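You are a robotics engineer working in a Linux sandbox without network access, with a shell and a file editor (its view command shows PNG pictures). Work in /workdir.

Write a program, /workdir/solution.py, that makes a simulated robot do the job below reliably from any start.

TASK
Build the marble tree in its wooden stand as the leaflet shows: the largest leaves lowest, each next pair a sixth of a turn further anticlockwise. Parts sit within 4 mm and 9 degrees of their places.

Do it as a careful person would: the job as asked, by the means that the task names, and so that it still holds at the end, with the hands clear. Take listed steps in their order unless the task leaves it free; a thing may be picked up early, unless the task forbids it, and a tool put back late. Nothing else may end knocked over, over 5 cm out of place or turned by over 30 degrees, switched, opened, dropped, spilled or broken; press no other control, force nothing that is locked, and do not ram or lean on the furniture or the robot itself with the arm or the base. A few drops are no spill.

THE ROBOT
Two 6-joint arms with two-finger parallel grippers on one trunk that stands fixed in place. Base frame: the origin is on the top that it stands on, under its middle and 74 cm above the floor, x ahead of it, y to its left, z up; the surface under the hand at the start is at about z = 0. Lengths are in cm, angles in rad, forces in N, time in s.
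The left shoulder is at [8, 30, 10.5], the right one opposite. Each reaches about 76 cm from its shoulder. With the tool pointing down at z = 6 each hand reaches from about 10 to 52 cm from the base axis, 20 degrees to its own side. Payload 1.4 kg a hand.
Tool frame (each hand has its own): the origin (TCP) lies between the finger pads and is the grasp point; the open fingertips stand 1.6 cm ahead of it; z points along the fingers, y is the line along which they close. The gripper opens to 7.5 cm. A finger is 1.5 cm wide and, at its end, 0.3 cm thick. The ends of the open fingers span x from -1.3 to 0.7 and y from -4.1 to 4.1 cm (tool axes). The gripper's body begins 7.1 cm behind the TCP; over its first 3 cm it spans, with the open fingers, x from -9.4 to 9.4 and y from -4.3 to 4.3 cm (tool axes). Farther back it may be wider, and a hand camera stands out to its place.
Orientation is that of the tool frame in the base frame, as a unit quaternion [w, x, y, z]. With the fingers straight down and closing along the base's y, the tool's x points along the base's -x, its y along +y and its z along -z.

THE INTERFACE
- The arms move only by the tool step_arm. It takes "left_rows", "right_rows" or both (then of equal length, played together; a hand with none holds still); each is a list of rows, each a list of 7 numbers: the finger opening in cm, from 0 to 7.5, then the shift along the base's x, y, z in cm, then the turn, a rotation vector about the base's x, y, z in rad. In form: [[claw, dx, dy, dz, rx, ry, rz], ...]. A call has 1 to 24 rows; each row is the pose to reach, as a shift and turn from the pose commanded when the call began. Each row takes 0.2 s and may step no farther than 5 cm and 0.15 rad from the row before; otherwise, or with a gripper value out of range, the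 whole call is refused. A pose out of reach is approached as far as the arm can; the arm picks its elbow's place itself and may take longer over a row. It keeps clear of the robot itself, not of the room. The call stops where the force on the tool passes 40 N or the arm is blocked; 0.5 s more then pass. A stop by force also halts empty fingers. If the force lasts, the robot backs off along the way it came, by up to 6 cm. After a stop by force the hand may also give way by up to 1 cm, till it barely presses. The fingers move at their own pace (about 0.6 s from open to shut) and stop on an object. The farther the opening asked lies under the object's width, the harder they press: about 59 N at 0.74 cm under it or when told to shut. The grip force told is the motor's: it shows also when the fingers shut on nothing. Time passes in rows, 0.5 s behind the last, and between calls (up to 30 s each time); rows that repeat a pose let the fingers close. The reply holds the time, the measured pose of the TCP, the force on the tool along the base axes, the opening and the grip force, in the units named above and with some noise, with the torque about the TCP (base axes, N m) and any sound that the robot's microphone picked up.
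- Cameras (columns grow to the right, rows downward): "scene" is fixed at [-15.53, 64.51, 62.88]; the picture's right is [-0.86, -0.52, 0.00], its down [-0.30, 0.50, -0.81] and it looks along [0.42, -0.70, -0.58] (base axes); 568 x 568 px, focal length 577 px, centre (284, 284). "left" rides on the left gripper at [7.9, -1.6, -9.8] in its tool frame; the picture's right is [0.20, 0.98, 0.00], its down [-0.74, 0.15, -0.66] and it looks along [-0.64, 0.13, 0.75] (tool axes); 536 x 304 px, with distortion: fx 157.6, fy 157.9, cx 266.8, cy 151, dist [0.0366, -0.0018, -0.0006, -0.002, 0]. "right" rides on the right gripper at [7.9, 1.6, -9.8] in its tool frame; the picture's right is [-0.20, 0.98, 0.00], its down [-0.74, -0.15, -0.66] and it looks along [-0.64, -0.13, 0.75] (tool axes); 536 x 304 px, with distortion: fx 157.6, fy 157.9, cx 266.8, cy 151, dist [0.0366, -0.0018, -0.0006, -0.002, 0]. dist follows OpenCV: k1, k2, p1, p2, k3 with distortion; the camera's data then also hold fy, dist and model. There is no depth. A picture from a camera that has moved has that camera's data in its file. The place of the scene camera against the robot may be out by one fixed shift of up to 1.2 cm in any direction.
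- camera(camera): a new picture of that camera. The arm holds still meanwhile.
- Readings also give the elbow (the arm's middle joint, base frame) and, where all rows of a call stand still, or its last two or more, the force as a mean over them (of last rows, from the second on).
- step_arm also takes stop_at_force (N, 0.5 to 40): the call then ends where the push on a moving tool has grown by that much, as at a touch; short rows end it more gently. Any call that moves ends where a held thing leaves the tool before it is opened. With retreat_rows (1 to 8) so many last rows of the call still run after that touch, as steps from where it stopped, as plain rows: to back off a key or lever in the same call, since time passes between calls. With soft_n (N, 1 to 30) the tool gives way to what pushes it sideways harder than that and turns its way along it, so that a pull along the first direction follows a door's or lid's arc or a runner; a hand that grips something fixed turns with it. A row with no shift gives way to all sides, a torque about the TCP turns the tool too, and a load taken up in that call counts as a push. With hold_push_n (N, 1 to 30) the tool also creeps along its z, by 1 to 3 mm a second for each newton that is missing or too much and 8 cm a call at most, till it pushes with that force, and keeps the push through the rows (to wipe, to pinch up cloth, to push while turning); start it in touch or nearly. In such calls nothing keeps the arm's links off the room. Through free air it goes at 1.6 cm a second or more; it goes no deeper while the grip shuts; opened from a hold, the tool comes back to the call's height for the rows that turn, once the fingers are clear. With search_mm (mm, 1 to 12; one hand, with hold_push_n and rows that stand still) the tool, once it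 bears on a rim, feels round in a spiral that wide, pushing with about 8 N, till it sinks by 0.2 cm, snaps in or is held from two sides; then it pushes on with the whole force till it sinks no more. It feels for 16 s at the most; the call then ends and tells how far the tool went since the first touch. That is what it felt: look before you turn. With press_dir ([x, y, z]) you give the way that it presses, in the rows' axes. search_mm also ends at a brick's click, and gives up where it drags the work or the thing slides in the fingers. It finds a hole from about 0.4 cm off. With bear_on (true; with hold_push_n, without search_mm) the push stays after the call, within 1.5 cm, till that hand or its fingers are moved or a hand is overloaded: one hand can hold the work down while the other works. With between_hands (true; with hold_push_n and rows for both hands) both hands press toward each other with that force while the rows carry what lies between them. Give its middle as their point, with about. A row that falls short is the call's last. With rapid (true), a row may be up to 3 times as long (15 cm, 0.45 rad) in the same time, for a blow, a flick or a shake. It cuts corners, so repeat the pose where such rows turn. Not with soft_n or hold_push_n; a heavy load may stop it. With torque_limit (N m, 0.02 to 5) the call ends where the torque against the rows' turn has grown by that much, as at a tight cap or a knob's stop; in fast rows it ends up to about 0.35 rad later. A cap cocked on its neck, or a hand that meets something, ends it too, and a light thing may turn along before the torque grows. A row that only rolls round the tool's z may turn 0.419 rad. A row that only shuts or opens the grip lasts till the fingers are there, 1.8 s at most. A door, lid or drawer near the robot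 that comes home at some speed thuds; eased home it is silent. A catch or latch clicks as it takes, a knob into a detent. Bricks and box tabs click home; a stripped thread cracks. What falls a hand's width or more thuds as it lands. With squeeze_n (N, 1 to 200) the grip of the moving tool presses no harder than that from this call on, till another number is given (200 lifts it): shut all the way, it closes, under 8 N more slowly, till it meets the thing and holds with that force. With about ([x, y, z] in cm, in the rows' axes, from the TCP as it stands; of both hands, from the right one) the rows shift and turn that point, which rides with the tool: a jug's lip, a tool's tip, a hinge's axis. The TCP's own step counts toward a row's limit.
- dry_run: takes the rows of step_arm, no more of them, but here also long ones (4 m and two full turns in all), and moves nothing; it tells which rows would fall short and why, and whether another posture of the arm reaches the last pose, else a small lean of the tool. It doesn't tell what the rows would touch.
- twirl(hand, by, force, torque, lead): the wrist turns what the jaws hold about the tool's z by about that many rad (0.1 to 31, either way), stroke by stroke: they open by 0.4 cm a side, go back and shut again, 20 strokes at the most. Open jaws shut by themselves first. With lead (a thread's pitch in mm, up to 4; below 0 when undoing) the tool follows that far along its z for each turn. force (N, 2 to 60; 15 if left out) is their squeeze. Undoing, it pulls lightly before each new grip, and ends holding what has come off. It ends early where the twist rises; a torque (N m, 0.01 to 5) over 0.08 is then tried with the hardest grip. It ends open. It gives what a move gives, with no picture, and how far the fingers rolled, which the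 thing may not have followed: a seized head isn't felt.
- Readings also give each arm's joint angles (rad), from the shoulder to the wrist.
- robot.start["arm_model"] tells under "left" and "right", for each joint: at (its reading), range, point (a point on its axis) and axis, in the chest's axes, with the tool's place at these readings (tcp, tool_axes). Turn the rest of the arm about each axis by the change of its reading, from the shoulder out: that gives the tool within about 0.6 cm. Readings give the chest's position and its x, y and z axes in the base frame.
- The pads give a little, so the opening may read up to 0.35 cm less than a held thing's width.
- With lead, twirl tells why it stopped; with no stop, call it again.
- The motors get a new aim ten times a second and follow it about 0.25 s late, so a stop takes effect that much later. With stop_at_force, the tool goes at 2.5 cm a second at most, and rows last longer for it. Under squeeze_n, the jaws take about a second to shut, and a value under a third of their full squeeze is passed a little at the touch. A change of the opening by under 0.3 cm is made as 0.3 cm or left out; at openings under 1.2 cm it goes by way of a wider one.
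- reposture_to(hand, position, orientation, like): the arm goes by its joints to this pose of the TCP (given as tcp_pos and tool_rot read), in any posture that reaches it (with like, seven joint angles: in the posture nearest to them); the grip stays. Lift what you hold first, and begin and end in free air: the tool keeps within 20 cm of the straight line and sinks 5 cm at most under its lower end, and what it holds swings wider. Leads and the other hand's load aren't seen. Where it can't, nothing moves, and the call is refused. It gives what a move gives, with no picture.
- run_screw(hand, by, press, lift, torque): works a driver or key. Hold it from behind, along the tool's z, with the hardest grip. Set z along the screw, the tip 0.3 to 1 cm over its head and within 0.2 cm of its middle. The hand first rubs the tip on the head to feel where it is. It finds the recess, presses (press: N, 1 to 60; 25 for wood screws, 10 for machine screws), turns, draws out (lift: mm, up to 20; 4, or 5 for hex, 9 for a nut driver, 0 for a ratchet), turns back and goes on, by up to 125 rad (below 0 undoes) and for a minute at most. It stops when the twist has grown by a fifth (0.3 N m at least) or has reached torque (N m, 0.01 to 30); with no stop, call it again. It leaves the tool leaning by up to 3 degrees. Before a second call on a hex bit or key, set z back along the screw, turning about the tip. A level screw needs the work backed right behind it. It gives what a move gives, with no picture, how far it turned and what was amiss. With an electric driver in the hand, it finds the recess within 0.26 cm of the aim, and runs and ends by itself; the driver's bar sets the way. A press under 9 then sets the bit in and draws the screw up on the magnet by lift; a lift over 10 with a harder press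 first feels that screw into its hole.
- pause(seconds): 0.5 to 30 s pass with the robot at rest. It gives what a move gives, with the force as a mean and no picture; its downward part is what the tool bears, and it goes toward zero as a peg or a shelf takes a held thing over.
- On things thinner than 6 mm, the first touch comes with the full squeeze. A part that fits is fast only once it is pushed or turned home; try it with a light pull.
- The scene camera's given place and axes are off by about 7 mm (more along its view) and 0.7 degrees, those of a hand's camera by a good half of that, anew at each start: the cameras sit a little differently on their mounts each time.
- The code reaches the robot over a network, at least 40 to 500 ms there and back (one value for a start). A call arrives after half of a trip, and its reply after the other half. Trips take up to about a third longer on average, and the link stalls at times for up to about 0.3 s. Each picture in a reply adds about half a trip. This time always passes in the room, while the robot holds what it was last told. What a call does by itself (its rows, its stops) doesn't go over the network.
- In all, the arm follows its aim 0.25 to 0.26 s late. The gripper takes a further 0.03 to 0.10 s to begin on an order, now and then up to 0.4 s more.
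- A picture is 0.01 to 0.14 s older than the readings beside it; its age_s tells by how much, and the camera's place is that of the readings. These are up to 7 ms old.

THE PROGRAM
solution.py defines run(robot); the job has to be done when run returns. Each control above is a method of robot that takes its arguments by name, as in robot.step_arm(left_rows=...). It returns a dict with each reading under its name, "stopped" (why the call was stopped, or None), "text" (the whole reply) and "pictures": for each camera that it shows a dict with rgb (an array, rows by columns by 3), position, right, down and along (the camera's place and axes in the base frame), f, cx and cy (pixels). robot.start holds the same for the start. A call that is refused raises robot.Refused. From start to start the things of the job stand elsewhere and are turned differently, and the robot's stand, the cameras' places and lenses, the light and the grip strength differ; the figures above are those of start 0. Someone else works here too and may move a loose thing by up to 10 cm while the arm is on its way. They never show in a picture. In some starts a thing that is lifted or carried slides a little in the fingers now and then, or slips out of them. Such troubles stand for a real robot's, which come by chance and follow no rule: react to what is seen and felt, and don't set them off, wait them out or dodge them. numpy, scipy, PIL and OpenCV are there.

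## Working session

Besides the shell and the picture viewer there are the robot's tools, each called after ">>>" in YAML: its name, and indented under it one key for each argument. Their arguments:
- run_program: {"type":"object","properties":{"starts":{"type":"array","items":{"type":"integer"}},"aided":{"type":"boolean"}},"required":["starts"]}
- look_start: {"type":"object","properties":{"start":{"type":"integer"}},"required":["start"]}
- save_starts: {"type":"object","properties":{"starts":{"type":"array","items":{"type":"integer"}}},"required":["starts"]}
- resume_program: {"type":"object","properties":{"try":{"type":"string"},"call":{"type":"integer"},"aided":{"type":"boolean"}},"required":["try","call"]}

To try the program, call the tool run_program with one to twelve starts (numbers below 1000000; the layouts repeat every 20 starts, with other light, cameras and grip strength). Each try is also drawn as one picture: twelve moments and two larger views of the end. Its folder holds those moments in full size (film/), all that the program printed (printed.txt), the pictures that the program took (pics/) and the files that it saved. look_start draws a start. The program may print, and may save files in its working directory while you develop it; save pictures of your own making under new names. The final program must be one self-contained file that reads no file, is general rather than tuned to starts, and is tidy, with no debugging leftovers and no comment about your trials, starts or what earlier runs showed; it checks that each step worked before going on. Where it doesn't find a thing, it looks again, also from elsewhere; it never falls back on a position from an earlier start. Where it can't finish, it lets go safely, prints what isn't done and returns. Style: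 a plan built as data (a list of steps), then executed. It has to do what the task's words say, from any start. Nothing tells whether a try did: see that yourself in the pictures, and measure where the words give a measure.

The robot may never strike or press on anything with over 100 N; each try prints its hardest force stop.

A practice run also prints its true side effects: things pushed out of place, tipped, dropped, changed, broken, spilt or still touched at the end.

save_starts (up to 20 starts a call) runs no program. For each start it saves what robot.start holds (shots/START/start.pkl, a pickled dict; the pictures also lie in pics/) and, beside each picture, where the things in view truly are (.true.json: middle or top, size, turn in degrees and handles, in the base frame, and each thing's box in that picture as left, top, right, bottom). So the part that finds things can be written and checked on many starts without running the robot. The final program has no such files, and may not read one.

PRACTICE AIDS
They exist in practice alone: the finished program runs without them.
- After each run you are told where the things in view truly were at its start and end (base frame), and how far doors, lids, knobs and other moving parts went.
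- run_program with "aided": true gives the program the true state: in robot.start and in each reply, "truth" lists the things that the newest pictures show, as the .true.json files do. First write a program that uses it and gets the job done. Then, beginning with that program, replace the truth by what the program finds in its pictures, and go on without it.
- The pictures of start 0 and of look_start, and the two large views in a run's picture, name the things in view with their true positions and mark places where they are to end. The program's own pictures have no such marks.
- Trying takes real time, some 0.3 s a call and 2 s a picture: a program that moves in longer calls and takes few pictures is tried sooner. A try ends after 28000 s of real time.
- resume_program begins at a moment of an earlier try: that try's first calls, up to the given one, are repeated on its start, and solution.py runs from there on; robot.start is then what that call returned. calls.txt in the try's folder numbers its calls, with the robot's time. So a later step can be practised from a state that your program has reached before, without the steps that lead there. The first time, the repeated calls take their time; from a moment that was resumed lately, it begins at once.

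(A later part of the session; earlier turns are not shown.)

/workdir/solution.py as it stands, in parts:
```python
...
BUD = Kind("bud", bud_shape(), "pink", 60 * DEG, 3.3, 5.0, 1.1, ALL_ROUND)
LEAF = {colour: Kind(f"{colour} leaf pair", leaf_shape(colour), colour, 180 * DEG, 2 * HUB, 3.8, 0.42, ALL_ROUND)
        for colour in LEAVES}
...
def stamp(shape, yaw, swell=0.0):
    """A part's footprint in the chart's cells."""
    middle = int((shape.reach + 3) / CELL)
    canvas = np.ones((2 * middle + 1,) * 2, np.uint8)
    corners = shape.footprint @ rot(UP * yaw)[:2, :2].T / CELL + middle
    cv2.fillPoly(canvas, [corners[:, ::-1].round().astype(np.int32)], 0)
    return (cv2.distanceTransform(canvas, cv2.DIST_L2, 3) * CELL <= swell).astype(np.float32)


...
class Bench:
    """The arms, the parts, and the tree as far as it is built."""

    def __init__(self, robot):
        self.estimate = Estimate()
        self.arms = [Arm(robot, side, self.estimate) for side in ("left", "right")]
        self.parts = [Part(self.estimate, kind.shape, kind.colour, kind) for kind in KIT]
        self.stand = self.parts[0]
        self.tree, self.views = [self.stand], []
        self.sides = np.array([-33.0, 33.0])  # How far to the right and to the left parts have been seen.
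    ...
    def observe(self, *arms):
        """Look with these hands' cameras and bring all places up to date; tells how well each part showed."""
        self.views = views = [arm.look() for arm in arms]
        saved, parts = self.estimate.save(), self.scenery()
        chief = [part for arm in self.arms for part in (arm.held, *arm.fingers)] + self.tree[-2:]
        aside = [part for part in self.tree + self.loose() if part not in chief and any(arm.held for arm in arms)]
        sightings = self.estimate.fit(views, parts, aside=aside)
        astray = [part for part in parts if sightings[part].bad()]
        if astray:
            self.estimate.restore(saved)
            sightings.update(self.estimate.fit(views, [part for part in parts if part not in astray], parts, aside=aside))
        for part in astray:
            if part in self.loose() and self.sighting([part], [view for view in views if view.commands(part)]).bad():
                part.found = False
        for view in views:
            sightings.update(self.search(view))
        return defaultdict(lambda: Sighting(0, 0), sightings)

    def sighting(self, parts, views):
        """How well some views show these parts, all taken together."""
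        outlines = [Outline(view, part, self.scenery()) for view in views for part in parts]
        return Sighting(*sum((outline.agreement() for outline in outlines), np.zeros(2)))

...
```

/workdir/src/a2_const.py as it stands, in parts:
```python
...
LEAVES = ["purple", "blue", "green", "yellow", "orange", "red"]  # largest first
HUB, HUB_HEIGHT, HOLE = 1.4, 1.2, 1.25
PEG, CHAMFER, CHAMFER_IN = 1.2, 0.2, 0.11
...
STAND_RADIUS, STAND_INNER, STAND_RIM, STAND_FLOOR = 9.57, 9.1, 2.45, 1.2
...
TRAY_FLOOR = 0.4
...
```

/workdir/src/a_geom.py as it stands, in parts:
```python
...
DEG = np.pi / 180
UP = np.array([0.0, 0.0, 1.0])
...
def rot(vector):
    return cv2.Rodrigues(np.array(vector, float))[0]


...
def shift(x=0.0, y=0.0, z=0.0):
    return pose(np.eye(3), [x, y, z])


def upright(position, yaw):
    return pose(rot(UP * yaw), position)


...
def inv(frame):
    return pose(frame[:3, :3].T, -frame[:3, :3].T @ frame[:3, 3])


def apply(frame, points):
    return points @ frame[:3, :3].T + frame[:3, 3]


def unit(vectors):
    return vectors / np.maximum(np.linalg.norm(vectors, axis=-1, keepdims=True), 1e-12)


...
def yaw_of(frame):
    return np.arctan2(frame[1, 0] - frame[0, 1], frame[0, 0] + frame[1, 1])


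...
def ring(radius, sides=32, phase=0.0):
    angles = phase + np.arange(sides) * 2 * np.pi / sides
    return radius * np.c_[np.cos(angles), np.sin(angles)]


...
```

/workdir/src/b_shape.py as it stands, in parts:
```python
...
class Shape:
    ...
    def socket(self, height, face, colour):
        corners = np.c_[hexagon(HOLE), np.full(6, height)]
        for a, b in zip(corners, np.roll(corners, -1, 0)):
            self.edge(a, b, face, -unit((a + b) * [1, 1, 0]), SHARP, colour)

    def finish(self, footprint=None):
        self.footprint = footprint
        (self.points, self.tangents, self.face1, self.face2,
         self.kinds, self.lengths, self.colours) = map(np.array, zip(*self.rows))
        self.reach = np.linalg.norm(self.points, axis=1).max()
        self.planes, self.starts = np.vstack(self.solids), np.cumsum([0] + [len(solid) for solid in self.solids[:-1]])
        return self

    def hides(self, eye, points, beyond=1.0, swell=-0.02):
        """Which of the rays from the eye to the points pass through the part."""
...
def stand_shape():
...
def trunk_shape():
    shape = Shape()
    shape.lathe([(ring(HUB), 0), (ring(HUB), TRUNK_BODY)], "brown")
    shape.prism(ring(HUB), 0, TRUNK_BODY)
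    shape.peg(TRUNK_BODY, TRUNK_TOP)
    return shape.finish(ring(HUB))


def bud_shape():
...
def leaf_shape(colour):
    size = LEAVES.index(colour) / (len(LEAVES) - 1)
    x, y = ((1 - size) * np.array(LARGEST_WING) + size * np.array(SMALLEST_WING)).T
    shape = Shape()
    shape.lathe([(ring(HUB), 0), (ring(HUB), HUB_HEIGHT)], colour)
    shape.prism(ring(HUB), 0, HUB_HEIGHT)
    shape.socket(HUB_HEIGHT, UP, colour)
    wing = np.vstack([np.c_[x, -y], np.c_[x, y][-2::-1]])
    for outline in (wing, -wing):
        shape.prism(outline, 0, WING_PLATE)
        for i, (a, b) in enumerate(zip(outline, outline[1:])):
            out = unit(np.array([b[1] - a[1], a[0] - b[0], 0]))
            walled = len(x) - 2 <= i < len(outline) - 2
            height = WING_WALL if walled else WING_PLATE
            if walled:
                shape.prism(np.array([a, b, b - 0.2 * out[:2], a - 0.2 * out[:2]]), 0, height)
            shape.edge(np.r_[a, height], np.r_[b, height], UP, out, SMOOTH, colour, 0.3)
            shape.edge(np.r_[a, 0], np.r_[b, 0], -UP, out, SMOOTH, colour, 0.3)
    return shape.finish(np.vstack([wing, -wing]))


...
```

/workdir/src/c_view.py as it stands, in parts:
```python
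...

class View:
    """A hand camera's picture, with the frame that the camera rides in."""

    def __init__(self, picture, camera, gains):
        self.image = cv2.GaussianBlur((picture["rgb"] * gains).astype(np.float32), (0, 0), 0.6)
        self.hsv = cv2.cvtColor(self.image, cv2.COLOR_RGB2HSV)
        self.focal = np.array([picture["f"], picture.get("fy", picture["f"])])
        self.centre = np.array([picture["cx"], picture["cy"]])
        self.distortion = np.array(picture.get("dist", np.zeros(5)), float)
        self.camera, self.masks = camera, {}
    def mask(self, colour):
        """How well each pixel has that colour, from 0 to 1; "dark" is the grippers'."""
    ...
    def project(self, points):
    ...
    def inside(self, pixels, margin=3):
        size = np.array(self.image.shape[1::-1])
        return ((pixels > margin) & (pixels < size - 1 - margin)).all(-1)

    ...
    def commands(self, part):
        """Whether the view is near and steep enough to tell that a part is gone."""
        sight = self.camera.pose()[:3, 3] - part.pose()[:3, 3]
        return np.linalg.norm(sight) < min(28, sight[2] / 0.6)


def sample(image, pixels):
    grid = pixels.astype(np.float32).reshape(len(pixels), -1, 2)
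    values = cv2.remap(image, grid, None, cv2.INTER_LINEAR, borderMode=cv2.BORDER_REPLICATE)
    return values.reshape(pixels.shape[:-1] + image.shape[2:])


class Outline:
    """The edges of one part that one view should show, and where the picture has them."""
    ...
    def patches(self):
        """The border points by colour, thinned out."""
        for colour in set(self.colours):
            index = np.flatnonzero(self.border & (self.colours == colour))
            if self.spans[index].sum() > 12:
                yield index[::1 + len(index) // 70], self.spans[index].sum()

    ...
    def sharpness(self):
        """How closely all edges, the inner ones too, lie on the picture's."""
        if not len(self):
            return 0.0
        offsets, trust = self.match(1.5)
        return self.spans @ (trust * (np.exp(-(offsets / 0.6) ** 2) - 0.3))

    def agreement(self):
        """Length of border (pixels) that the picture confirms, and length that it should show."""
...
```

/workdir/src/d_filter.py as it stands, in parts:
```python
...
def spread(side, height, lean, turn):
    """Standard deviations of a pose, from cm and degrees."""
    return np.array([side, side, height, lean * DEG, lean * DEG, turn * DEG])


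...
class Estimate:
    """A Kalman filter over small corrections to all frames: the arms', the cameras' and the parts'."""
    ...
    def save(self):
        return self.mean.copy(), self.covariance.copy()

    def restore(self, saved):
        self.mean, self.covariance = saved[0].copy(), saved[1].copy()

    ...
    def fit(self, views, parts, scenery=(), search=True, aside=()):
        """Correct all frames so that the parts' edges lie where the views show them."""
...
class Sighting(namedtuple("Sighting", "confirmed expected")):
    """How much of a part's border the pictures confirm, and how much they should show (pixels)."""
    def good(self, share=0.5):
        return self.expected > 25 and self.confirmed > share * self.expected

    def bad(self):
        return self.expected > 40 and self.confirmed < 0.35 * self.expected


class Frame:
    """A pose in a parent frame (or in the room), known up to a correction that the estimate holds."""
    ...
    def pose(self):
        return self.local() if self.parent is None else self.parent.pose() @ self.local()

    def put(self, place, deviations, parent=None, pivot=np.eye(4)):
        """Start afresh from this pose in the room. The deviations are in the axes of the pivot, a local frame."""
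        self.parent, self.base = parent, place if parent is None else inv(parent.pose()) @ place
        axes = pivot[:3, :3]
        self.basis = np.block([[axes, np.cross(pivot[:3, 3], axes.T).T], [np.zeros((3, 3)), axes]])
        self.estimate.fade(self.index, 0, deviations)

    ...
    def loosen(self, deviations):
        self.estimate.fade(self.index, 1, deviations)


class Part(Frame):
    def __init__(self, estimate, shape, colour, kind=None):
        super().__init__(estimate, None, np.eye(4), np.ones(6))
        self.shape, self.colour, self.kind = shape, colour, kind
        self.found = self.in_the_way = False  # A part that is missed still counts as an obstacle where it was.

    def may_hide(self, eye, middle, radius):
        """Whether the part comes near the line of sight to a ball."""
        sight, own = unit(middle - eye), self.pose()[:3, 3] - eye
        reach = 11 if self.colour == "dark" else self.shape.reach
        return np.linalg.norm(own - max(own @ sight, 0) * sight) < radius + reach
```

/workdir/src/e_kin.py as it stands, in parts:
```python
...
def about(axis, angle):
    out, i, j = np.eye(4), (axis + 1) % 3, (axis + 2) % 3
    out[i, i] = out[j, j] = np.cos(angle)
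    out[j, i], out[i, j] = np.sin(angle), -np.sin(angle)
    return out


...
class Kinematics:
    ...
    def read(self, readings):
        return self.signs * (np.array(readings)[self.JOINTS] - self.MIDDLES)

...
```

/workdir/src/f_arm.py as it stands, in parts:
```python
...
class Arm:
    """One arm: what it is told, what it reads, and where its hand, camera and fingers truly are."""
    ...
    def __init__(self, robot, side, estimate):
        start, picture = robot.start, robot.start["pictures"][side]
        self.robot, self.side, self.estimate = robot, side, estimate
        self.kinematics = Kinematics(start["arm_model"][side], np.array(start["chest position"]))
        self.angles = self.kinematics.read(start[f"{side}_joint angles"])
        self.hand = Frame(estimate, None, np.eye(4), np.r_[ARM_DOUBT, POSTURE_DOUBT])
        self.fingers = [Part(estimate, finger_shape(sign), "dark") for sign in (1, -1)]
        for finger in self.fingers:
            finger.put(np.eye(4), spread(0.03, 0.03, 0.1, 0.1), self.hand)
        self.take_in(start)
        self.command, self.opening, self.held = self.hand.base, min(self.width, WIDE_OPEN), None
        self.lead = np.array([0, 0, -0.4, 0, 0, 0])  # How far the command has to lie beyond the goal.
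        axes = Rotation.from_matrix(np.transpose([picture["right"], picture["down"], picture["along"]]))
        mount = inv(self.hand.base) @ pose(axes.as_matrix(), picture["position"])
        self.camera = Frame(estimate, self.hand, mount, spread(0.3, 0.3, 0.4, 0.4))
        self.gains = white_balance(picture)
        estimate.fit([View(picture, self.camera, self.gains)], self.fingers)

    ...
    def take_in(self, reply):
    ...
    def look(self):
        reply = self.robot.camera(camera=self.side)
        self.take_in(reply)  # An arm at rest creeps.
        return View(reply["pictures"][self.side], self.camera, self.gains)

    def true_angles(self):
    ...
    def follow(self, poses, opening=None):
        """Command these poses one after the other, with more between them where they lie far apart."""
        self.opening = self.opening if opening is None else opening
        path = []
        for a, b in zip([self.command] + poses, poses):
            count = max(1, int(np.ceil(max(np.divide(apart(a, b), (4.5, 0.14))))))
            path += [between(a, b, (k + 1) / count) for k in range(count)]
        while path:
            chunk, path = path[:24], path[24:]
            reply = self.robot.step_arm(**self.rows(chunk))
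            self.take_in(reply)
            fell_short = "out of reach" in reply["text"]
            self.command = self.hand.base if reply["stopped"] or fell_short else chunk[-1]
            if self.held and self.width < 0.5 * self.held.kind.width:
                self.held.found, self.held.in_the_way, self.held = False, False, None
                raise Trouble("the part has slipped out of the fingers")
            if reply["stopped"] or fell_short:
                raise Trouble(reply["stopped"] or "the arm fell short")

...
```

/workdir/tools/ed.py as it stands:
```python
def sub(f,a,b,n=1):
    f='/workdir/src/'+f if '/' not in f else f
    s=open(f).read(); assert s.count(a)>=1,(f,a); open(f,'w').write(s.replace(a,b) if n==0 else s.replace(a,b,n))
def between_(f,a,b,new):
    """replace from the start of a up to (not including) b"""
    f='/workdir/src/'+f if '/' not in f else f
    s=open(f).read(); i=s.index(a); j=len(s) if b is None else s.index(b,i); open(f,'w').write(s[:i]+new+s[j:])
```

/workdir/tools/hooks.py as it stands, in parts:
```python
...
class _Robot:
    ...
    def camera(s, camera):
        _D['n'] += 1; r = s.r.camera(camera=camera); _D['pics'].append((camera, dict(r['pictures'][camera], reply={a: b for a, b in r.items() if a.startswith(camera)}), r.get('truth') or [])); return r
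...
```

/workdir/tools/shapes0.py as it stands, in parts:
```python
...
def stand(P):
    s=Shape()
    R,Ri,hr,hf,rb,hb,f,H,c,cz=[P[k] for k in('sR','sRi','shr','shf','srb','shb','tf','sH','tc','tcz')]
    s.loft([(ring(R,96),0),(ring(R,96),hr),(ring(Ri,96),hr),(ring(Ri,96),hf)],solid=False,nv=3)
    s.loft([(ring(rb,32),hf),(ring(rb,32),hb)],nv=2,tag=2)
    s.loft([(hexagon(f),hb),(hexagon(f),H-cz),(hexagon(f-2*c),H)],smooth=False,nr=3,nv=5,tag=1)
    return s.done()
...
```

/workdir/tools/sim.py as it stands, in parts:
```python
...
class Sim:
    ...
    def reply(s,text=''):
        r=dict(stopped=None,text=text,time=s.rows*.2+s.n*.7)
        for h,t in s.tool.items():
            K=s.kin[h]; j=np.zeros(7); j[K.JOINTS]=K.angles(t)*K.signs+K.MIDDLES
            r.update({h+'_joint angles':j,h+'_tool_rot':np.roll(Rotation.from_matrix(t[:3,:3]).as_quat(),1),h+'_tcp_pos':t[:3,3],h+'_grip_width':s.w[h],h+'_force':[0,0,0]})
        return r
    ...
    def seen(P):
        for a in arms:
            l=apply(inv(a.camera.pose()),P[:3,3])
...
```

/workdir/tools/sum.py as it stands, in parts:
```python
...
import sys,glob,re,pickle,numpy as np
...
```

```bash
cd /workdir && cat tools/edit.sh; cat tools/rel.py; cat tools/snap.py
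```

```text
#!/bin/bash
# edit.sh  (python edit script on stdin, with sub/between_ defined)
cd /workdir/tools && { echo "from ed import *"; cat; } | python3 -
# rel.py make RUN.. | rel.py [variant code]  : relative error held-vs-host on replayed line-up looks
from snap import *
import re,os,dev,multiprocessing as mp
def true_of(p,T):
    name={'stand':'tree stand','bud':'pink bud'}.get(p.kind.name,p.kind.name); c=apply(p.pose(),p.shape.points[:,2].max()/2*UP)
    t=min([t for t in T if t['name']==name],key=lambda t:np.linalg.norm(c-t['centre']),default=None)
    if t is None or np.linalg.norm(c-t['centre'])>2.5: return None
    return np.r_[c-t['centre'],wrap(yaw_of(p.pose())/DEG-t['yaw'],p.kind.symmetry/DEG),t['tilt']]
def one(item):
    tag,s=item; b,arms,T=restore(s); arm=[a for a in b.arms if a.held][0]; p=arm.held; host=[q for q in b.tree if q.colour not in LEAVES][-1]; out=[]
    def err():
        e1,e0=true_of(p,T),true_of(host,T)
        if e1 is None or e0 is None: return np.full(4,np.nan)
        h=np.arctan2(-arm.hand.pose()[0,1],arm.hand.pose()[1,1]); return np.r_[(e1-e0)[:3]@rot(UP*h),(e1-e0)[3]]
    out.append(err())
    for a in b.arms: b.estimate.fade(a.hand.index[-6:],1,POSTURE_DOUBT)
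    b.stand.loosen(spread(.1,0,0,.7)); p.loosen(IN_HAND*[1,.3,1,.5,1,.1 if p.kind is TRUNK else 1])
    for k in range(2): look(b,arms,p,host)
    out.append(err()); w=b.views[b.arms.index(b.other(arm))]
    sg=[b.sighting([p],[v]) for v in (b.views[b.arms.index(arm)],w)]+[b.sighting(b.tree[-2:],[w])]
    return tag,np.r_[out[0],out[1],np.linalg.norm(w.camera.pose()[:3,3]-p.pose()[:3,3]),[x.confirmed/max(1,x.expected) for x in sg]]
def look(b,arms,p,host): b.observe(*arms)
if __name__=='__main__':
    if sys.argv[1]=='make':
        items=[]
        for r in sys.argv[2:]:
            for d in sorted(glob.glob(f'runs/{r}_*')):
                S=pickle.load(open(d+'/snaps.pkl','rb')); L=open(d+'/debug.txt').read().split('\n'); last=None; seen=set(); step=None
                for l in L:
                    if l.startswith('=='): step=l.split(' call')[0][10:]
                    m=re.match(r'  look#(\d+) call\d+ lr',l)
                    if m: last=int(m.group(1))
                    if l.startswith('    go ') and step not in seen: seen.add(step); items.append((f'{d[5:]}:{last} {step}',S[last]))
        pickle.dump(items,open('view/rel.pkl','wb')); print(len(items)); sys.exit()
    exec(sys.argv[1],vars(dev)); items=pickle.load(open('view/rel.pkl','rb'))[::int(os.environ.get('STEP',1))]
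    with mp.Pool(2) as P: R=P.map(one,items,4)
    pickle.dump(R,open('view/relres.pkl','wb')); A=np.array([r for _,r in R]); kinds=np.array(['trunk' if 'trunk' in t else 'bud' if 'bud' in t else 'leaf' for t,_ in R]); ok=np.isfinite(A).all(1)
    for k in ('trunk','leaf','bud'):
        a=A[ok&(kinds==k)]; h=np.hypot(a[:,4],a[:,5])
        print(k,len(a),'mean',a[:,4:8].mean(0),'sd',a[:,4:8].std(0),'|h| 50/90/max',np.percentile(h,[50,90,100]),'>.14:',(h>.14).sum(),'(was',(np.hypot(a[:,0],a[:,1])>.14).sum(),') seen10%',np.percentile(a[:,9:],10,axis=0))
    w=np.argsort(-np.nan_to_num(np.hypot(A[:,4],A[:,5])))[:int(os.environ.get('N',0))]
    for i in w: print(R[i][0],R[i][1][4:])
from dev import *
class Fake:
    def __init__(s,k): s.start=pickle.load(open(f'shots/{k%20}/start.pkl','rb')); s.pics={}
    def camera(s,camera): return {'pictures':{camera:s.pics[camera]},**s.pics[camera].get('reply',{})}
_ti=Arm.take_in
Arm.take_in=lambda s,r:_ti(s,r) if s.side+'_tcp_pos' in r else None
_B={}
def frames(b): return [f for a in b.arms for f in (a.hand,a.camera,*a.fingers)]+b.parts
def load(run): return pickle.load(open(sorted(glob.glob(f'/workdir/runs/{run}*/snaps.pkl'))[0],'rb'))
def restore(s):
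    if 'b' not in _B: _B['r']=Fake(0); _B['b']=Bench(_B['r'])
    b=_B['b']; F=frames(b); b.estimate.restore(s['est'])
    for f,(p,base,basis,found,way) in zip(F,s['frames']):
        f.parent=None if p is None else F[p]; f.base=base.copy(); f.basis=basis.copy(); f.found=found; f.in_the_way=way
    n=0
    for f in [f for a in b.arms for f in (a.hand,*a.fingers,a.camera)]+b.parts: f.index=np.arange(f.basis.shape[1])+n; n+=len(f.index)
    b.tree=[b.parts[i] for i in s['tree']]
    for a,(ang,w,held,g) in zip(b.arms,s['arms']): a.angles,a.width,a.gains=ang,w,g; a.held=None if held is None else b.parts[held]
    _B['r'].pics={c:p for c,p,_ in s['pics']}
    return b,[b.arms[c=='right'] for c,_,_ in s['pics']],[t for _,_,T in s['pics'] for t in T]
def outs(b,v): return [Outline(v,p,b.scenery()) for p in b.scenery() if v.may_show(p)]
if __name__=='__main__':
    # snap.py run zoom(0=full) looks...
    S=load(sys.argv[1]); z=float(sys.argv[2]); ims=[]
    for i in map(int,sys.argv[3:]):
        b,arms,T=restore(S[i]); s=b.observe(*arms)
        print(i,' '.join(f'{p.kind.name[:3] if p.kind else "f"}{v.confirmed:.0f}/{v.expected:.0f}' for p,v in s.items() if v.expected>0))
        held=[a.held for a in b.arms if a.held]
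        for v in b.views:
            if z==0: ims.append(draw(v,outs(b,v),z=1.2))
            else:
                c=v.project((held[0] if held else b.tree[-1]).pose()[:3,3]) if len(arms)==2 else (268,80)
                ims.append(draw(v,outs(b,v),c,(320/z,200/z),z))
    sheet(ims,'view/a.png',2)
```

```bash
cd /workdir && tools/edit.sh <<'E'
sub('f_arm.py','''        axes = Rotation.from_matrix(np.transpose([picture["right"], picture["down"], picture["along"]]))
        mount = inv(self.hand.base) @ pose(axes.as_matrix(), picture["position"])
        self.camera = Frame(estimate, self.hand, mount, spread(0.3, 0.3, 0.4, 0.4))
''','''        self.camera = Frame(estimate, self.hand, inv(self.hand.base) @ camera_pose(picture), spread(0.3, 0.3, 0.4, 0.4))
''')
sub('f_arm.py','''        reply = self.robot.camera(camera=self.side)
        self.take_in(reply)  # An arm at rest creeps.
        return View(reply["pictures"][self.side], self.camera, self.gains)
''','''        picture = self.robot.camera(camera=self.side)["pictures"][self.side]
        self.hand.base = camera_pose(picture) @ inv(self.camera.base)  # An arm at rest creeps.
        return View(picture, self.camera, self.gains)
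''')
sub('c_view.py','''class View:
''','''def camera_pose(picture):
    axes = Rotation.from_matrix(np.transpose([picture["right"], picture["down"], picture["along"]]))
    return pose(axes.as_matrix(), picture["position"])


class View:
''')
E
export OMP_NUM_THREADS=1 OPENBLAS_NUM_THREADS=1; ./mk.sh dev; time python3 tools/rel.py "pass"
```

```text
trunk 54 mean [-0.   -0.    0.04 -0.51] sd [0.05 0.04 0.05 0.84] |h| 50/90/max [0.06 0.09 0.11] >.14: 0 (was 0 ) seen10% [0.88 0.84 0.71]
leaf 54 mean [-0.01  0.01  0.02  0.36] sd [0.05 0.05 0.05 0.64] |h| 50/90/max [0.07 0.11 0.13] >.14: 0 (was 4 ) seen10% [0.83 0.76 0.83]
bud 7 mean [0.01 0.02 0.06 0.68] sd [0.04 0.05 0.03 0.55] |h| 50/90/max [0.07 0.11 0.11] >.14: 0 (was 2 ) seen10% [0.93 0.95 0.91]
real	1m35.287s
user	3m2.249s
sys	0m1.348s
```

>>> run_program:
  starts: [10,11]
  aided: true

```text
start 10: the program ran to its end; ended at 1230 s after 618 calls; force stops 0; side effects: none; picture: runs/024_start10/film.png
truly, at the start (base frame, cm): tree stand middle [21.5, -8.4, 1.4], turned -7.0 degrees; trunk piece middle [22.2, -27.1, 2.3], turned -85.0 degrees; purple leaf pair middle [25.7, 14.8, 1.0], turned -92.0 degrees; trunk piece middle [22.3, -33.3, 2.3], turned -104.0 degrees; blue leaf pair middle [17.8, 27.5, 1.0], turned -85.0 degrees; trunk piece middle [22.3, -39.5, 2.3], turned -68.0 degrees; green leaf pair middle [33.2, 28.4, 1.0], turned -94.0 degrees; trunk piece middle [28.4, -27.1, 2.3], turned -81.0 degrees; yellow leaf pair middle [33.4, 13.2, 1.0], turned -83.0 degrees; trunk piece middle [28.5, -33.3, 2.3], turned -96.0 degrees; orange leaf pair middle [18.0, 12.3, 1.0], turned -96.0 degrees; trunk piece middle [28.5, -39.5, 2.3], turned -73.0 degrees; red leaf pair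 middle [25.5, 30.0, 1.0], turned -81.0 degrees; pink bud middle [34.7, -33.3, 2.5], turned -80.0 degrees; trunk tray middle [28.5, -33.3, 0.5], turned -90.0 degrees; leaf tray middle [25.6, 20.9, 0.5], turned -89.0 degrees
truly, at the end (base frame, cm): tree stand middle [21.5, -8.4, 1.4], turned -7.0 degrees; purple leaf pair middle [21.5, -8.4, 3.6], turned 172.0 degrees; blue leaf pair middle [21.5, -8.4, 6.2], turned -128.0 degrees; trunk piece middle [21.5, -8.4, 13.8], turned 112.0 degrees; green leaf pair middle [21.5, -8.4, 8.7], turned 112.0 degrees; trunk piece middle [21.5, -8.4, 11.2], turned -8.0 degrees; yellow leaf pair middle [21.5, -8.4, 11.3], turned 172.0 degrees; orange leaf pair middle [21.5, -8.4, 13.9], turned -128.0 degrees; trunk piece middle [21.6, -8.5, 16.4], turned 52.0 degrees; red leaf pair middle [21.6, -8.5, 16.5], turned 112.0 degrees; pink bud middle [21.6, -8.5, 19.2], turned -8.0 degrees; trunk tray middle [28.5, -33.3, 0.5], turned -90.0 degrees; leaf tray middle [25.6, 20.9, 0.5], turned -89.0 degrees; yellow t-shirt middle [32.4, -60.8, 3.6], its own corners (two of the hem, then the upper outer ends) [[32.0, -52.9, 0.5], [32.8, -60.1, 0.5], [22.6, -65.7, 0.5], [40.1, -55.3, 0.5]], the middle of its top edge [30.1, -69.2, 0.9], 20% lying open; shirt basket middle [31.5, -60.5, 4.5], turned 180.0 degrees; marble tree leaflet middle [52.9, -12.5, 13.3], turned -93.0 degrees
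Done: the marble tree is built.

start 11: the program ran to its end; ended at 845 s after 538 calls; force stops 0; side effects: none; picture: runs/024_start11/film.png
truly, at the start (base frame, cm): tree stand middle [28.7, -7.2, 1.4], turned -88.0 degrees; trunk piece middle [23.9, -26.8, 2.3], turned -93.0 degrees; purple leaf pair middle [29.0, 14.7, 1.0], turned -98.0 degrees; trunk piece middle [23.0, -33.0, 2.3], turned -112.0 degrees; blue leaf pair middle [22.3, 28.1, 1.0], turned -91.0 degrees; trunk piece middle [22.1, -39.1, 2.3], turned -76.0 degrees; green leaf pair middle [37.7, 27.5, 1.0], turned -100.0 degrees; trunk piece middle [30.0, -27.7, 2.3], turned -89.0 degrees; yellow leaf pair middle [36.5, 12.3, 1.0], turned -89.0 degrees; trunk piece middle [29.1, -33.9, 2.3], turned -104.0 degrees; orange leaf pair middle [21.1, 12.9, 1.0], turned -102.0 degrees; trunk piece middle [28.3, -40.0, 2.3], turned -81.0 degrees; red leaf pair middle [30.2, 29.9, 1.0], turned -87.0 degrees; pink bud middle [35.3, -34.8, 2.5], turned -88.0 degrees; trunk tray middle [29.1, -33.9, 0.5], turned -98.0 degrees; leaf tray middle [29.5, 20.8, 0.5], turned -95.0 degrees
truly, at the end (base frame, cm): tree stand middle [28.7, -7.2, 1.4], turned -88.0 degrees; purple leaf pair middle [28.7, -7.2, 3.6], turned -88.0 degrees; blue leaf pair middle [28.7, -7.3, 6.2], turned 152.0 degrees; trunk piece middle [28.7, -7.3, 8.6], turned 92.0 degrees; green leaf pair middle [28.7, -7.2, 8.7], turned -148.0 degrees; trunk piece middle [28.7, -7.3, 13.8], turned -28.0 degrees; yellow leaf pair middle [28.7, -7.3, 11.3], turned -88.0 degrees; orange leaf pair middle [28.7, -7.3, 13.9], turned 152.0 degrees; trunk piece middle [28.7, -7.3, 16.4], turned 32.0 degrees; red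 leaf pair middle [28.7, -7.3, 16.5], turned -148.0 degrees; pink bud middle [28.7, -7.3, 19.2], turned -88.0 degrees; trunk tray middle [29.1, -33.9, 0.5], turned -98.0 degrees; leaf tray middle [29.5, 20.8, 0.5], turned -95.0 degrees; shirt basket middle [36.5, -60.5, 4.5], turned 180.0 degrees; yellow t-shirt middle [37.4, -60.8, 3.6], its own corners (two of the hem, then the upper outer ends) [[37.0, -52.9, 0.5], [37.8, -60.1, 0.5], [27.6, -65.7, 0.5], [45.1, -55.3, 0.5]], the middle of its top edge [35.1, -69.2, 0.9], 20% lying open; marble tree leaflet middle [57.0, -21.4, 13.3], turned -96.0 degrees
Done: the marble tree is built.
```

```bash
cd /workdir && python3 tools/sum.py 024; cat tools/p1.py | head -20; cat shots/0/pics/*scene.true.json | head -c 900
```

```text
024_start10 Done: the marble tree is built | c616 t=1218.4 real=1807 | 
024_start11 Done: the marble tree is built | c536 t=836.4 real=1251 | purple: SHORT 57 out of reach, approached as far as the arm can: row; purple: Trying another viewpoint: the arm fell short.; purple: purple leaf pair does not show in the fingers.
from dev import *
class Fake:
    def __init__(s,k): s.start=pickle.load(open(f'shots/{k}/start.pkl','rb'))
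def truth(k):
    T={}
    for c in ('scene','left','right'):
        for t in json.load(open(f'shots/{k}/pics/000_{c}.true.json'))['things']:
            if kind_of(t['name']): T[(t['name'],tuple(t['centre']))]=t
    return list(T.values())
def setup(k):
    B=Bench(Fake(k))
    for t in truth(k):
        kd=kind_of(t['name']); K={'trunk':TRUNK,'stand':STAND,'bud':BUD}.get(kd) or LEAF[kd]
        p=[p for p in B.parts if p.kind is K and not p.found][0]
        p.put(upright([*t['centre'][:2],t['foot_top_z'][0]],t['yaw']*DEG),spread(.1,.1,1,1)); p.found=p.in_the_way=True
    return B
if __name__=='__main__':
  for k in range(20):
    t0=time.time(); B=setup(k); row=f'{k} {B.stand.pose()[:2,3]} '
    if not B.stand.found: print(k,'no stand'); continue
{"time_s": 0.0, "things": [{"name": "tree stand", "centre": [28.9, -9.1, 1.4], "size": [19.0, 19.3, 2.7], "yaw": -83.0, "tilt": 0, "foot_top_z": [0.0, 2.7], "box": [226, 251, 331, 319]}, {"name": "trunk piece", "centre": [23.6, -27.4, 2.3], "size": [2.8, 2.8, 3.7], "yaw": -86.0, "tilt": 0, "foot_top_z": [0.4, 4.1], "box": [340, 234, 354, 254]}, {"name": "purple leaf pair", "centre": [30.8, 14.2, 1.0], "size": [15.4, 4.7, 1.2], "yaw": -88.0, "tilt": 0, "foot_top_z": [0.4, 1.6], "box": [157, 351, 193, 389]}, {"name": "trunk piece", "centre": [23.5, -33.6, 2.3], "size": [2.8, 2.8, 3.7], "yaw": -105.0, "tilt": 0, "foot_top_z": [0.4, 4.1], "box": [353, 221, 367, 241]}, {"name": "blue leaf pair", "centre": [22.2, 26.4, 1.0], "size": [14.2, 4.4, 1.2], "yaw": -81.0, "tilt": 0, "foot_top_z": [0.4, 1.6], "box": [154, 393, 210, 472]}, {"name": "trunk piece", "centre": [23.4, -39.8, 2.3], "size": [2
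```

View /workdir/runs/022_start0/film.png

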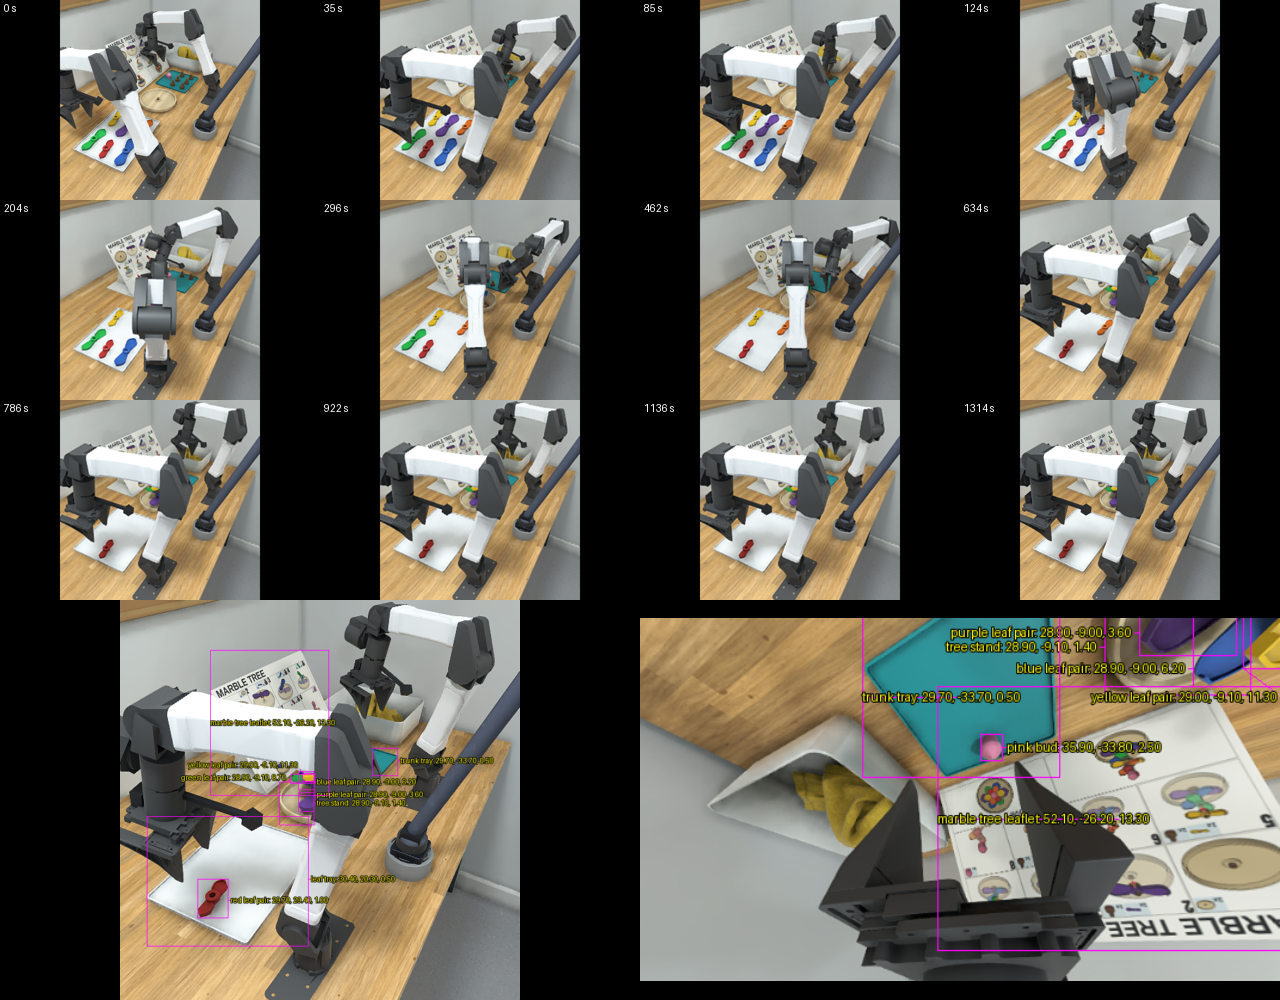

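```bash
cd /workdir && cp -r src /tmp/src_024 && cp -r src view/src_024 && cat > src/g_bench.py <<'E'


# ---------------------------------------------------------------- finding the parts and keeping track of them

# A kind of part. It looks the same after a turn by its symmetry. The fingers take it at that width, with that
# opening, with their tips at that level over its foot, and from these headings. After a fall it may lie at these
# leans, can be taken at these holds (x, z, width), and drops back onto its foot from a lean up to its tipping one.
Kind = namedtuple("Kind", "name shape colour symmetry width opening level headings leans holds tipping",
                  defaults=[None] * 7)
ALL_ROUND = np.arange(0, 360, 15) * DEG
STAND = Kind("stand", stand_shape(), "wood", 60 * DEG)
TRUNK = Kind("trunk piece", trunk_shape(), "brown", 60 * DEG, PEG, 3.0, 1.95, np.arange(30, 360, 60) * DEG,
             np.array([0, 108]) * DEG, [(0, 0.7, 2 * HUB), (0, 2.2, PEG)], 36 * DEG)
BUD = Kind("bud", bud_shape(), "pink", 60 * DEG, 3.3, 5.0, 1.1, ALL_ROUND,
           np.array([0, 82, 125]) * DEG, [(0, 2.0, 3.3)], 26 * DEG)


def leaf_kind(colour):
    shape = leaf_shape(colour)
    x, y = np.abs(shape.footprint[shape.footprint[:, 1].argmax()])
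    return Kind(f"{colour} leaf pair", shape, colour, 180 * DEG, 2 * HUB, 3.8, 0.42, ALL_ROUND,
                np.array([0, 180, 25, 155]) * DEG, [(x, 0.25, 2 * y)], 60 * DEG)


LEAF = {colour: leaf_kind(colour) for colour in LEAVES}
KIT = [STAND, *LEAF.values(), BUD] + [TRUNK] * len(LEAVES)

CELL = 0.25
GRID = np.stack(np.meshgrid(np.arange(6, 48, CELL), np.arange(-60, 60, CELL), indexing="ij"), -1)
HEX_TURNS = np.arange(-30, 30, 2) * DEG
NO_SCORES = np.zeros(len(HEX_TURNS))
NUDGES = np.array(list(product(range(-8, 9, 2), repeat=2)))


def resting(shape, spot, heading, lean):
    """The pose of a part that leans toward that heading, with its middle over a spot and its lowest point level with it."""
    turned = about(2, heading) @ about(1, lean)
    return shift(*(spot - np.r_[apply(turned, shape.middle)[:2], apply(turned, shape.points)[:, 2].min()])) @ turned


def chart(view, mask, height):
    """A mask of a view laid onto a level, as if seen from above."""
    points = np.dstack([GRID, np.full(GRID.shape[:2], height)])
    pixels, sight = view.project(points), view.camera.pose()[:3, 3] - points
    usable = view.inside(pixels) & (np.linalg.norm(sight, axis=2) < min(48, sight[0, 0, 2] / 0.35))
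    return sample(mask, pixels) * usable


def cells_of(points):
    return np.clip(((points[:, :2] - GRID[0, 0]) / CELL).round().astype(np.int32), 0, np.array(GRID.shape[:2]) - 1)


def stamp(shape, yaw, swell=0.0):
    """A part's footprint in the chart's cells."""
    middle = int((shape.reach + 3) / CELL)
    canvas = np.ones((2 * middle + 1,) * 2, np.uint8)
    corners = shape.footprint @ rot(UP * yaw)[:2, :2].T / CELL + middle
    cv2.fillPoly(canvas, [corners[:, ::-1].round().astype(np.int32)], 0)
    return (cv2.distanceTransform(canvas, cv2.DIST_L2, 3) * CELL <= swell).astype(np.float32)


def cover(cells, stamped):
    return cv2.filter2D(cells, -1, stamped / stamped.sum(), borderType=cv2.BORDER_CONSTANT)


def likely_places(cells, kind, count):
    """Where a chart has a patch of that part's size: points with their yaws."""
    if cells.sum() * CELL ** 2 < 2:
        return
    yaws = np.arange(0, 180, 10) * DEG if kind.colour in LEAVES else [0.0]
    scores = np.array([cover(cells, stamp(kind.shape, yaw))
                       - cover(cells, stamp(kind.shape, yaw, 2.0) - stamp(kind.shape, yaw, 0.8)) for yaw in yaws])
    for _ in range(count):
        turn, i, j = np.unravel_index(scores.argmax(), scores.shape)
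        if scores[turn, i, j] < 0.25:
            return
        yield GRID[i, j], yaws[turn]
        scores[:, np.linalg.norm(GRID - GRID[i, j], axis=2) < 2.5] = 0


def alike(kind, a, b, distance, angle):
    """Whether a part lies much the same in two poses."""
    middles = apply(a, kind.shape.middle) - apply(b, kind.shape.middle)
    along = abs(a[:3, 0] @ b[:3, 0]) if kind.colour in LEAVES else 1
    return np.linalg.norm(middles) < distance and min(a[:3, 2] @ b[:3, 2], along) > np.cos(angle)


class Bench:
    """The arms, the parts, and the tree as far as it is built."""

    def __init__(self, robot):
        self.estimate = Estimate()
        self.arms = [Arm(robot, side, self.estimate) for side in ("left", "right")]
        self.parts = [Part(self.estimate, kind.shape, kind.colour, kind) for kind in KIT]
        self.stand = self.parts[0]
        self.tree, self.views = [self.stand], []
        self.sides = np.array([-33.0, 33.0])  # How far to the right and to the left parts have been seen.
        self.bare = np.zeros(GRID.shape[:2])  # How many more views show the bare table at a cell than something else.

    def other(self, arm):
        return self.arms[1 - self.arms.index(arm)]

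    def holder(self):
        return next((arm for arm in self.arms if arm.held), None)

    def scenery(self):
        return [part for part in self.parts if part.found] + [finger for arm in self.arms for finger in arm.fingers]

    def loose(self):
        return [part for part in self.parts if part not in self.tree + [arm.held for arm in self.arms]]

    def missing(self):
        return [part for part in [self.stand] + self.loose() if not part.found]

    def from_stand(self, points):
        return np.linalg.norm(points[..., :2] - self.stand.pose()[:2, 3], axis=-1)

    def observe(self, *arms):
        """Look with these hands' cameras and bring all places up to date; tells how well each part showed."""
        self.views = views = [arm.look() for arm in arms]
        saved, parts = self.estimate.save(), self.scenery()
        chief = [part for arm in self.arms for part in (arm.held, *arm.fingers)] + self.tree[-2:]
        aside = [part for part in self.tree + self.loose() if part not in chief and any(arm.held for arm in arms)]
        sightings = self.estimate.fit(views, parts, aside=aside)
        astray = [part for part in parts if sightings[part].bad()]
        if astray:
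            self.estimate.restore(saved)
            sightings.update(self.estimate.fit(views, [part for part in parts if part not in astray], parts, aside=aside))
        for part in astray:
            if part in self.loose() and self.sighting([part], [view for view in views if view.commands(part)]).bad():
                part.found = False
        for view in views:
            sightings.update(self.search(view))
            if len(views) == 1:
                self.bare += chart(view, 2 * view.mask("table") + view.mask("dark") - 1, 0)
        return defaultdict(lambda: Sighting(0, 0), sightings)

    def sighting(self, parts, views):
        """How well some views show these parts, all taken together."""
        outlines = [Outline(view, part, self.scenery()) for view in views for part in parts]
        return Sighting(*sum((outline.agreement() for outline in outlines), np.zeros(2)))

    def search(self, view):
        """Look in a view for the missing parts, standing on the table or in a tray."""
        sightings = {}
        for kind in {part.kind.name: part.kind for part in self.missing()}.values():
            cells = chart(view, view.mask(kind.colour), 2.0 if kind is STAND else 1.1)
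            for spot, yaw in likely_places(cells, kind, 10 if kind is TRUNK else 2):
                wanted = [part for part in self.missing() if part.kind is kind and not part.astray]
                taken = any(np.linalg.norm(spot - part.pose()[:2, 3]) < (STAND_RADIUS if part is self.stand else 2.4)
                            for part in self.parts if part.found and part not in self.tree[1:])
                if wanted and not taken:
                    part = min(wanted, key=lambda part: np.linalg.norm(spot - part.pose()[:2, 3]))
                    if kind is STAND:
                        place, doubt = upright([*spot, 0], yaw_of(part.pose())), spread(0.8, 0.03, 0.2, 1)
                    else:
                        around = np.c_[spot + kind.shape.footprint + 1.4 * unit(kind.shape.footprint)]
                        on_table = chart(view, view.mask("table"), 0)[tuple(cells_of(around).T)].mean() > 0.5
                        place, doubt = upright([*spot, 0 if on_table else TRAY_FLOOR], yaw), spread(0.7, 0.06, 0.7, 8)
                    sightings[part] = self.try_place(view, part, place, doubt)
        return sightings

    def try_place(self, view, part, place, doubt, keep=True):
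        """Fit a part from near that pose, and take it to be there if the view bears it out."""
        saved, base, basis = self.estimate.save(), part.base, part.basis
        part.put(place, doubt, pivot=shift(*part.shape.middle))
        sighting = self.estimate.fit([view], [part], self.scenery())[part]
        if sighting.good(0.55 if part is self.stand else 0.68):
            if not keep:
                sighting = Outline(view, part, self.scenery()).sharpness(), part.pose()
            else:
                part.found = part.in_the_way = True
                across = np.r_[self.sides, place[1, 3]]
                self.sides = np.array([across.min(), across.max()])
                return sighting
        self.estimate.restore(saved)
        part.base, part.basis = base, basis
        return sighting
E
echo
```

```text
(no output)
```

```bash
cd /workdir && tools/edit.sh <<'E'
s=open('/workdir/src/g_bench.py').read()
i=s.index('    def search(self, view):')
s=s[:i]+'''    def search(self, view):
        """Look in a view for the missing parts, standing on the table or in a tray."""
        sightings = {}
        for kind in {part.kind.name: part.kind for part in self.missing()}.values():
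            cells = chart(view, view.mask(kind.colour), 2.0 if kind is STAND else 1.1)
            for spot, yaw in likely_places(cells, kind, 10 if kind is TRUNK else 2):
                wanted = [part for part in self.missing() if part.kind is kind]
                taken = any(np.linalg.norm(spot - part.pose()[:2, 3]) < (STAND_RADIUS if part is self.stand else 2.4)
                            for part in [self.stand] + self.loose() if part.found)
                if not wanted or taken:
                    continue
                part = min(wanted, key=lambda part: np.linalg.norm(spot - part.pose()[:2, 3]))
                if kind is STAND:
                    place, doubt = upright([*spot, 0], yaw_of(part.pose())), spread(0.8, 0.03, 0.2, 1)
                else:
                    around = apply(upright([*spot, 0], yaw), np.c_[ring(1.4, 16) + 0, np.zeros(16)])
                    on_table = sample(view.mask("table"), view.project(around)).mean() > 0.5
                    place, doubt = upright([*spot, 0 if on_table else TRAY_FLOOR], yaw), spread(0.7, 0.06, 0.7, 8)
                sightings[part] = self.try_place(view, part, place, doubt)
                if part.found:
                    self.sides = np.array([min(self.sides[0], spot[1]), max(self.sides[1], spot[1])])
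        return sightings

    def bookmark(self, part):
        """A function that takes back whatever is learnt from now on about a part, and through it."""
        saved, state = self.estimate.save(), dict(vars(part))
        return lambda: (self.estimate.restore(saved), vars(part).update(state))

    def try_place(self, view, part, place, doubt):
        """Take a part to be near that pose if the view bears it out."""
        undo = self.bookmark(part)
        part.put(place, doubt, pivot=shift(*part.shape.middle))
        sighting = self.estimate.fit([view], [part], self.scenery())[part]
        if sighting.good(0.55 if part is self.stand else 0.68):
            part.found = part.in_the_way = True
        else:
            undo()
        return sighting

    def guesses(self, view, part):
        """Poses in which a fallen part might lie: on the table, in the dish or on the tree."""
        kind, eye = part.kind, view.camera.pose()[:3, 3]
        levels = [(0.2, STAND_INNER - 1, np.inf), (STAND_FLOOR, 0, STAND_RADIUS + 2)]
        levels += [(z, 0, STAND_INNER - 1) for z in np.arange(2.5, self.tree[-1].pose()[2, 3] + 3, 1.3)]
        for level, nearest, farthest in levels:
            cells, away = chart(view, view.mask(kind.colour), level + 0.9), self.from_stand(GRID)
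            cells *= (away > nearest - kind.shape.reach) & (away < farthest + kind.shape.reach)
            for other in self.parts:
                if other.found and other.kind is kind and other is not part:
                    index, back = np.nonzero(cells > 0.05), inv(other.pose())
                    points = apply(back, np.c_[GRID[index], np.full(len(index[0]), level + 0.9)])
                    cells[index] *= ~other.shape.hides(apply(back, eye), points, 3, 0.2)
            for spot, yaw in likely_places(cells, kind, 5 if level < 2 else 2):
                if nearest <= self.from_stand(spot) <= farthest:
                    headings = yaw + np.array([0, np.pi]) if kind.colour in LEAVES else ALL_ROUND[::2]
                    for lean, heading in product(kind.leans, headings):
                        yield resting(kind.shape, np.r_[spot, level], heading, lean)

    def recognise(self, view, part):
        """The pose in which a fallen part fits a view best, or None."""
        undo, rated, tried, results = self.bookmark(part), [], [], [(0.0, None)]
        for guess in self.guesses(view, part):
            part.put(guess, np.ones(6))
            outline = Outline(view, part, self.scenery())
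            rated += [(outline.scores(index, NUDGES).max() * length ** 0.2, guess) for index, length in outline.patches()]
        for _, guess in sorted(rated, key=lambda pair: -pair[0]):
            undo()
            if len(tried) < 10 and not any(alike(part.kind, guess, earlier, 1.0, 20 * DEG) for earlier in tried):
                tried.append(guess)
                if self.try_place(view, part, guess, FALLEN).good(0.68):
                    results.append((Outline(view, part, self.scenery()).sharpness(), part.pose()))
        undo()
        return max(results, key=lambda pair: pair[0])[1]

    def hex_scores(self, part):
        """How well the latest views would show a part after each of the HEX_TURNS."""
        scores = []
        for turn in HEX_TURNS:
            part.turn(turn)
            scores.append(sum(Outline(view, part, self.scenery()).sharpness() for view in self.views))
            part.turn(-turn)
        return np.array(scores)

    def find_turn(self, part, earlier=NO_SCORES):
        """Give a part the turn that its peg or socket shows, now and by earlier scores; returns the new scores."""
        for _ in range(2):
            scores = earlier + self.hex_scores(part)
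            best = sum(weight * np.roll(scores, k) for k, weight in enumerate((1, 2, 3, 2, 1), -2)).argmax()
            part.turn(HEX_TURNS[best])
            earlier, scores = np.roll([earlier, scores], len(HEX_TURNS) // 2 - best, axis=1)
            part.loosen(spread(0.05, 0, 0, 1.5))
            self.estimate.fit(self.views, [part], self.scenery(), search=False)
        return scores

    def clearances(self, part):
        """How far each cell lies from anything but the bare table and that part."""
        free = cv2.medianBlur((self.bare > 0).astype(np.uint8), 5)
        free[[0, -1]] = 0
        for other in self.parts:
            if other.in_the_way:
                outline = cv2.convexHull(cells_of(apply(other.pose(), other.shape.points))[:, ::-1].copy())
                cv2.fillConvexPoly(free, outline, 0) if other is not part else None
        return cv2.distanceTransform(free, cv2.DIST_L2, 3) * CELL
'''
open('/workdir/src/g_bench.py','w').write(s)
E
echo
```

```text
(no output)
```

```bash
cd /workdir && tools/edit.sh <<'E'
sub('g_bench.py','''                    around = apply(upright([*spot, 0], yaw), np.c_[ring(1.4, 16) + 0, np.zeros(16)])
                    on_table = sample(view.mask("table"), view.project(around)).mean() > 0.5
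''','''                    around = (kind.shape.footprint + 1.4 * unit(kind.shape.footprint)) @ np.eye(2, 3)
                    on_table = sample(view.mask("table"), view.project(apply(upright([*spot, 0], yaw), around))).mean() > 0.5
''')
between_('g_bench.py','    def clearances(self, part):','        return cv2.distanceTransform(free','''    def clearances(self):
        """How far each cell lies from anything but the bare table."""
        free = cv2.medianBlur((self.bare > 0).astype(np.uint8), 5)
        free[[0, -1]] = 0
        for part in [self.stand] + self.loose():
            if part.in_the_way:
                cv2.fillConvexPoly(free, cv2.convexHull(np.fliplr(cells_of(apply(part.pose(), part.shape.points))).copy()), 0)
''')
sub('g_bench.py','''NUDGES = np.array(list(product(range(-8, 9, 2), repeat=2)))
''','''NUDGES = np.array(list(product(range(-8, 9, 2), repeat=2)))
FALLEN = spread(0.7, 0.7, 10, 10)
''')
sub('b_shape.py','''        self.reach = np.linalg.norm(self.points, axis=1).max()
''','''        self.reach, self.middle = np.linalg.norm(self.points, axis=1).max(), self.points[:, 2].max() / 2 * UP
''')
sub('b_shape.py','''    shape.socket(HUB_HEIGHT, UP, colour)
''','''    shape.socket(HUB_HEIGHT, UP, colour)
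    shape.socket(0, -UP, colour)
''')
sub('d_filter.py','''        self.found = self.in_the_way = False  # A part that is missed still counts as an obstacle where it was.
''','''        self.found = self.in_the_way = False  # A part that is missed still counts as an obstacle where it was.
        self.strayed = False  # It has been dropped or set aside.

    def lose(self):
        """All that is known now is that the part lies somewhere around or under its last place."""
        self.put(self.pose(), np.ones(6))
        self.found, self.in_the_way, self.strayed = False, False, True
''')
sub('f_arm.py','''                self.held.found, self.held.in_the_way, self.held = False, False, None
''','''                self.held.lose()
                self.held = None
''')
E
cat tools/ed.py; grep -n "def clearances" -A10 src/g_bench.py
```

```text
def sub(f,a,b,n=1):
    f='/workdir/src/'+f if '/' not in f else f
    s=open(f).read(); assert s.count(a)>=1,(f,a); open(f,'w').write(s.replace(a,b) if n==0 else s.replace(a,b,n))
def between_(f,a,b,new):
    """replace from the start of a up to (not including) b"""
    f='/workdir/src/'+f if '/' not in f else f
    s=open(f).read(); i=s.index(a); j=len(s) if b is None else s.index(b,i); open(f,'w').write(s[:i]+new+s[j:])
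238:    def clearances(self):
239-        """How far each cell lies from anything but the bare table."""
240-        free = cv2.medianBlur((self.bare > 0).astype(np.uint8), 5)
241-        free[[0, -1]] = 0
242-        for part in [self.stand] + self.loose():
243-            if part.in_the_way:
244-                cv2.fillConvexPoly(free, cv2.convexHull(np.fliplr(cells_of(apply(part.pose(), part.shape.points))).copy()), 0)
245-        return cv2.distanceTransform(free, cv2.DIST_L2, 3) * CELL
```

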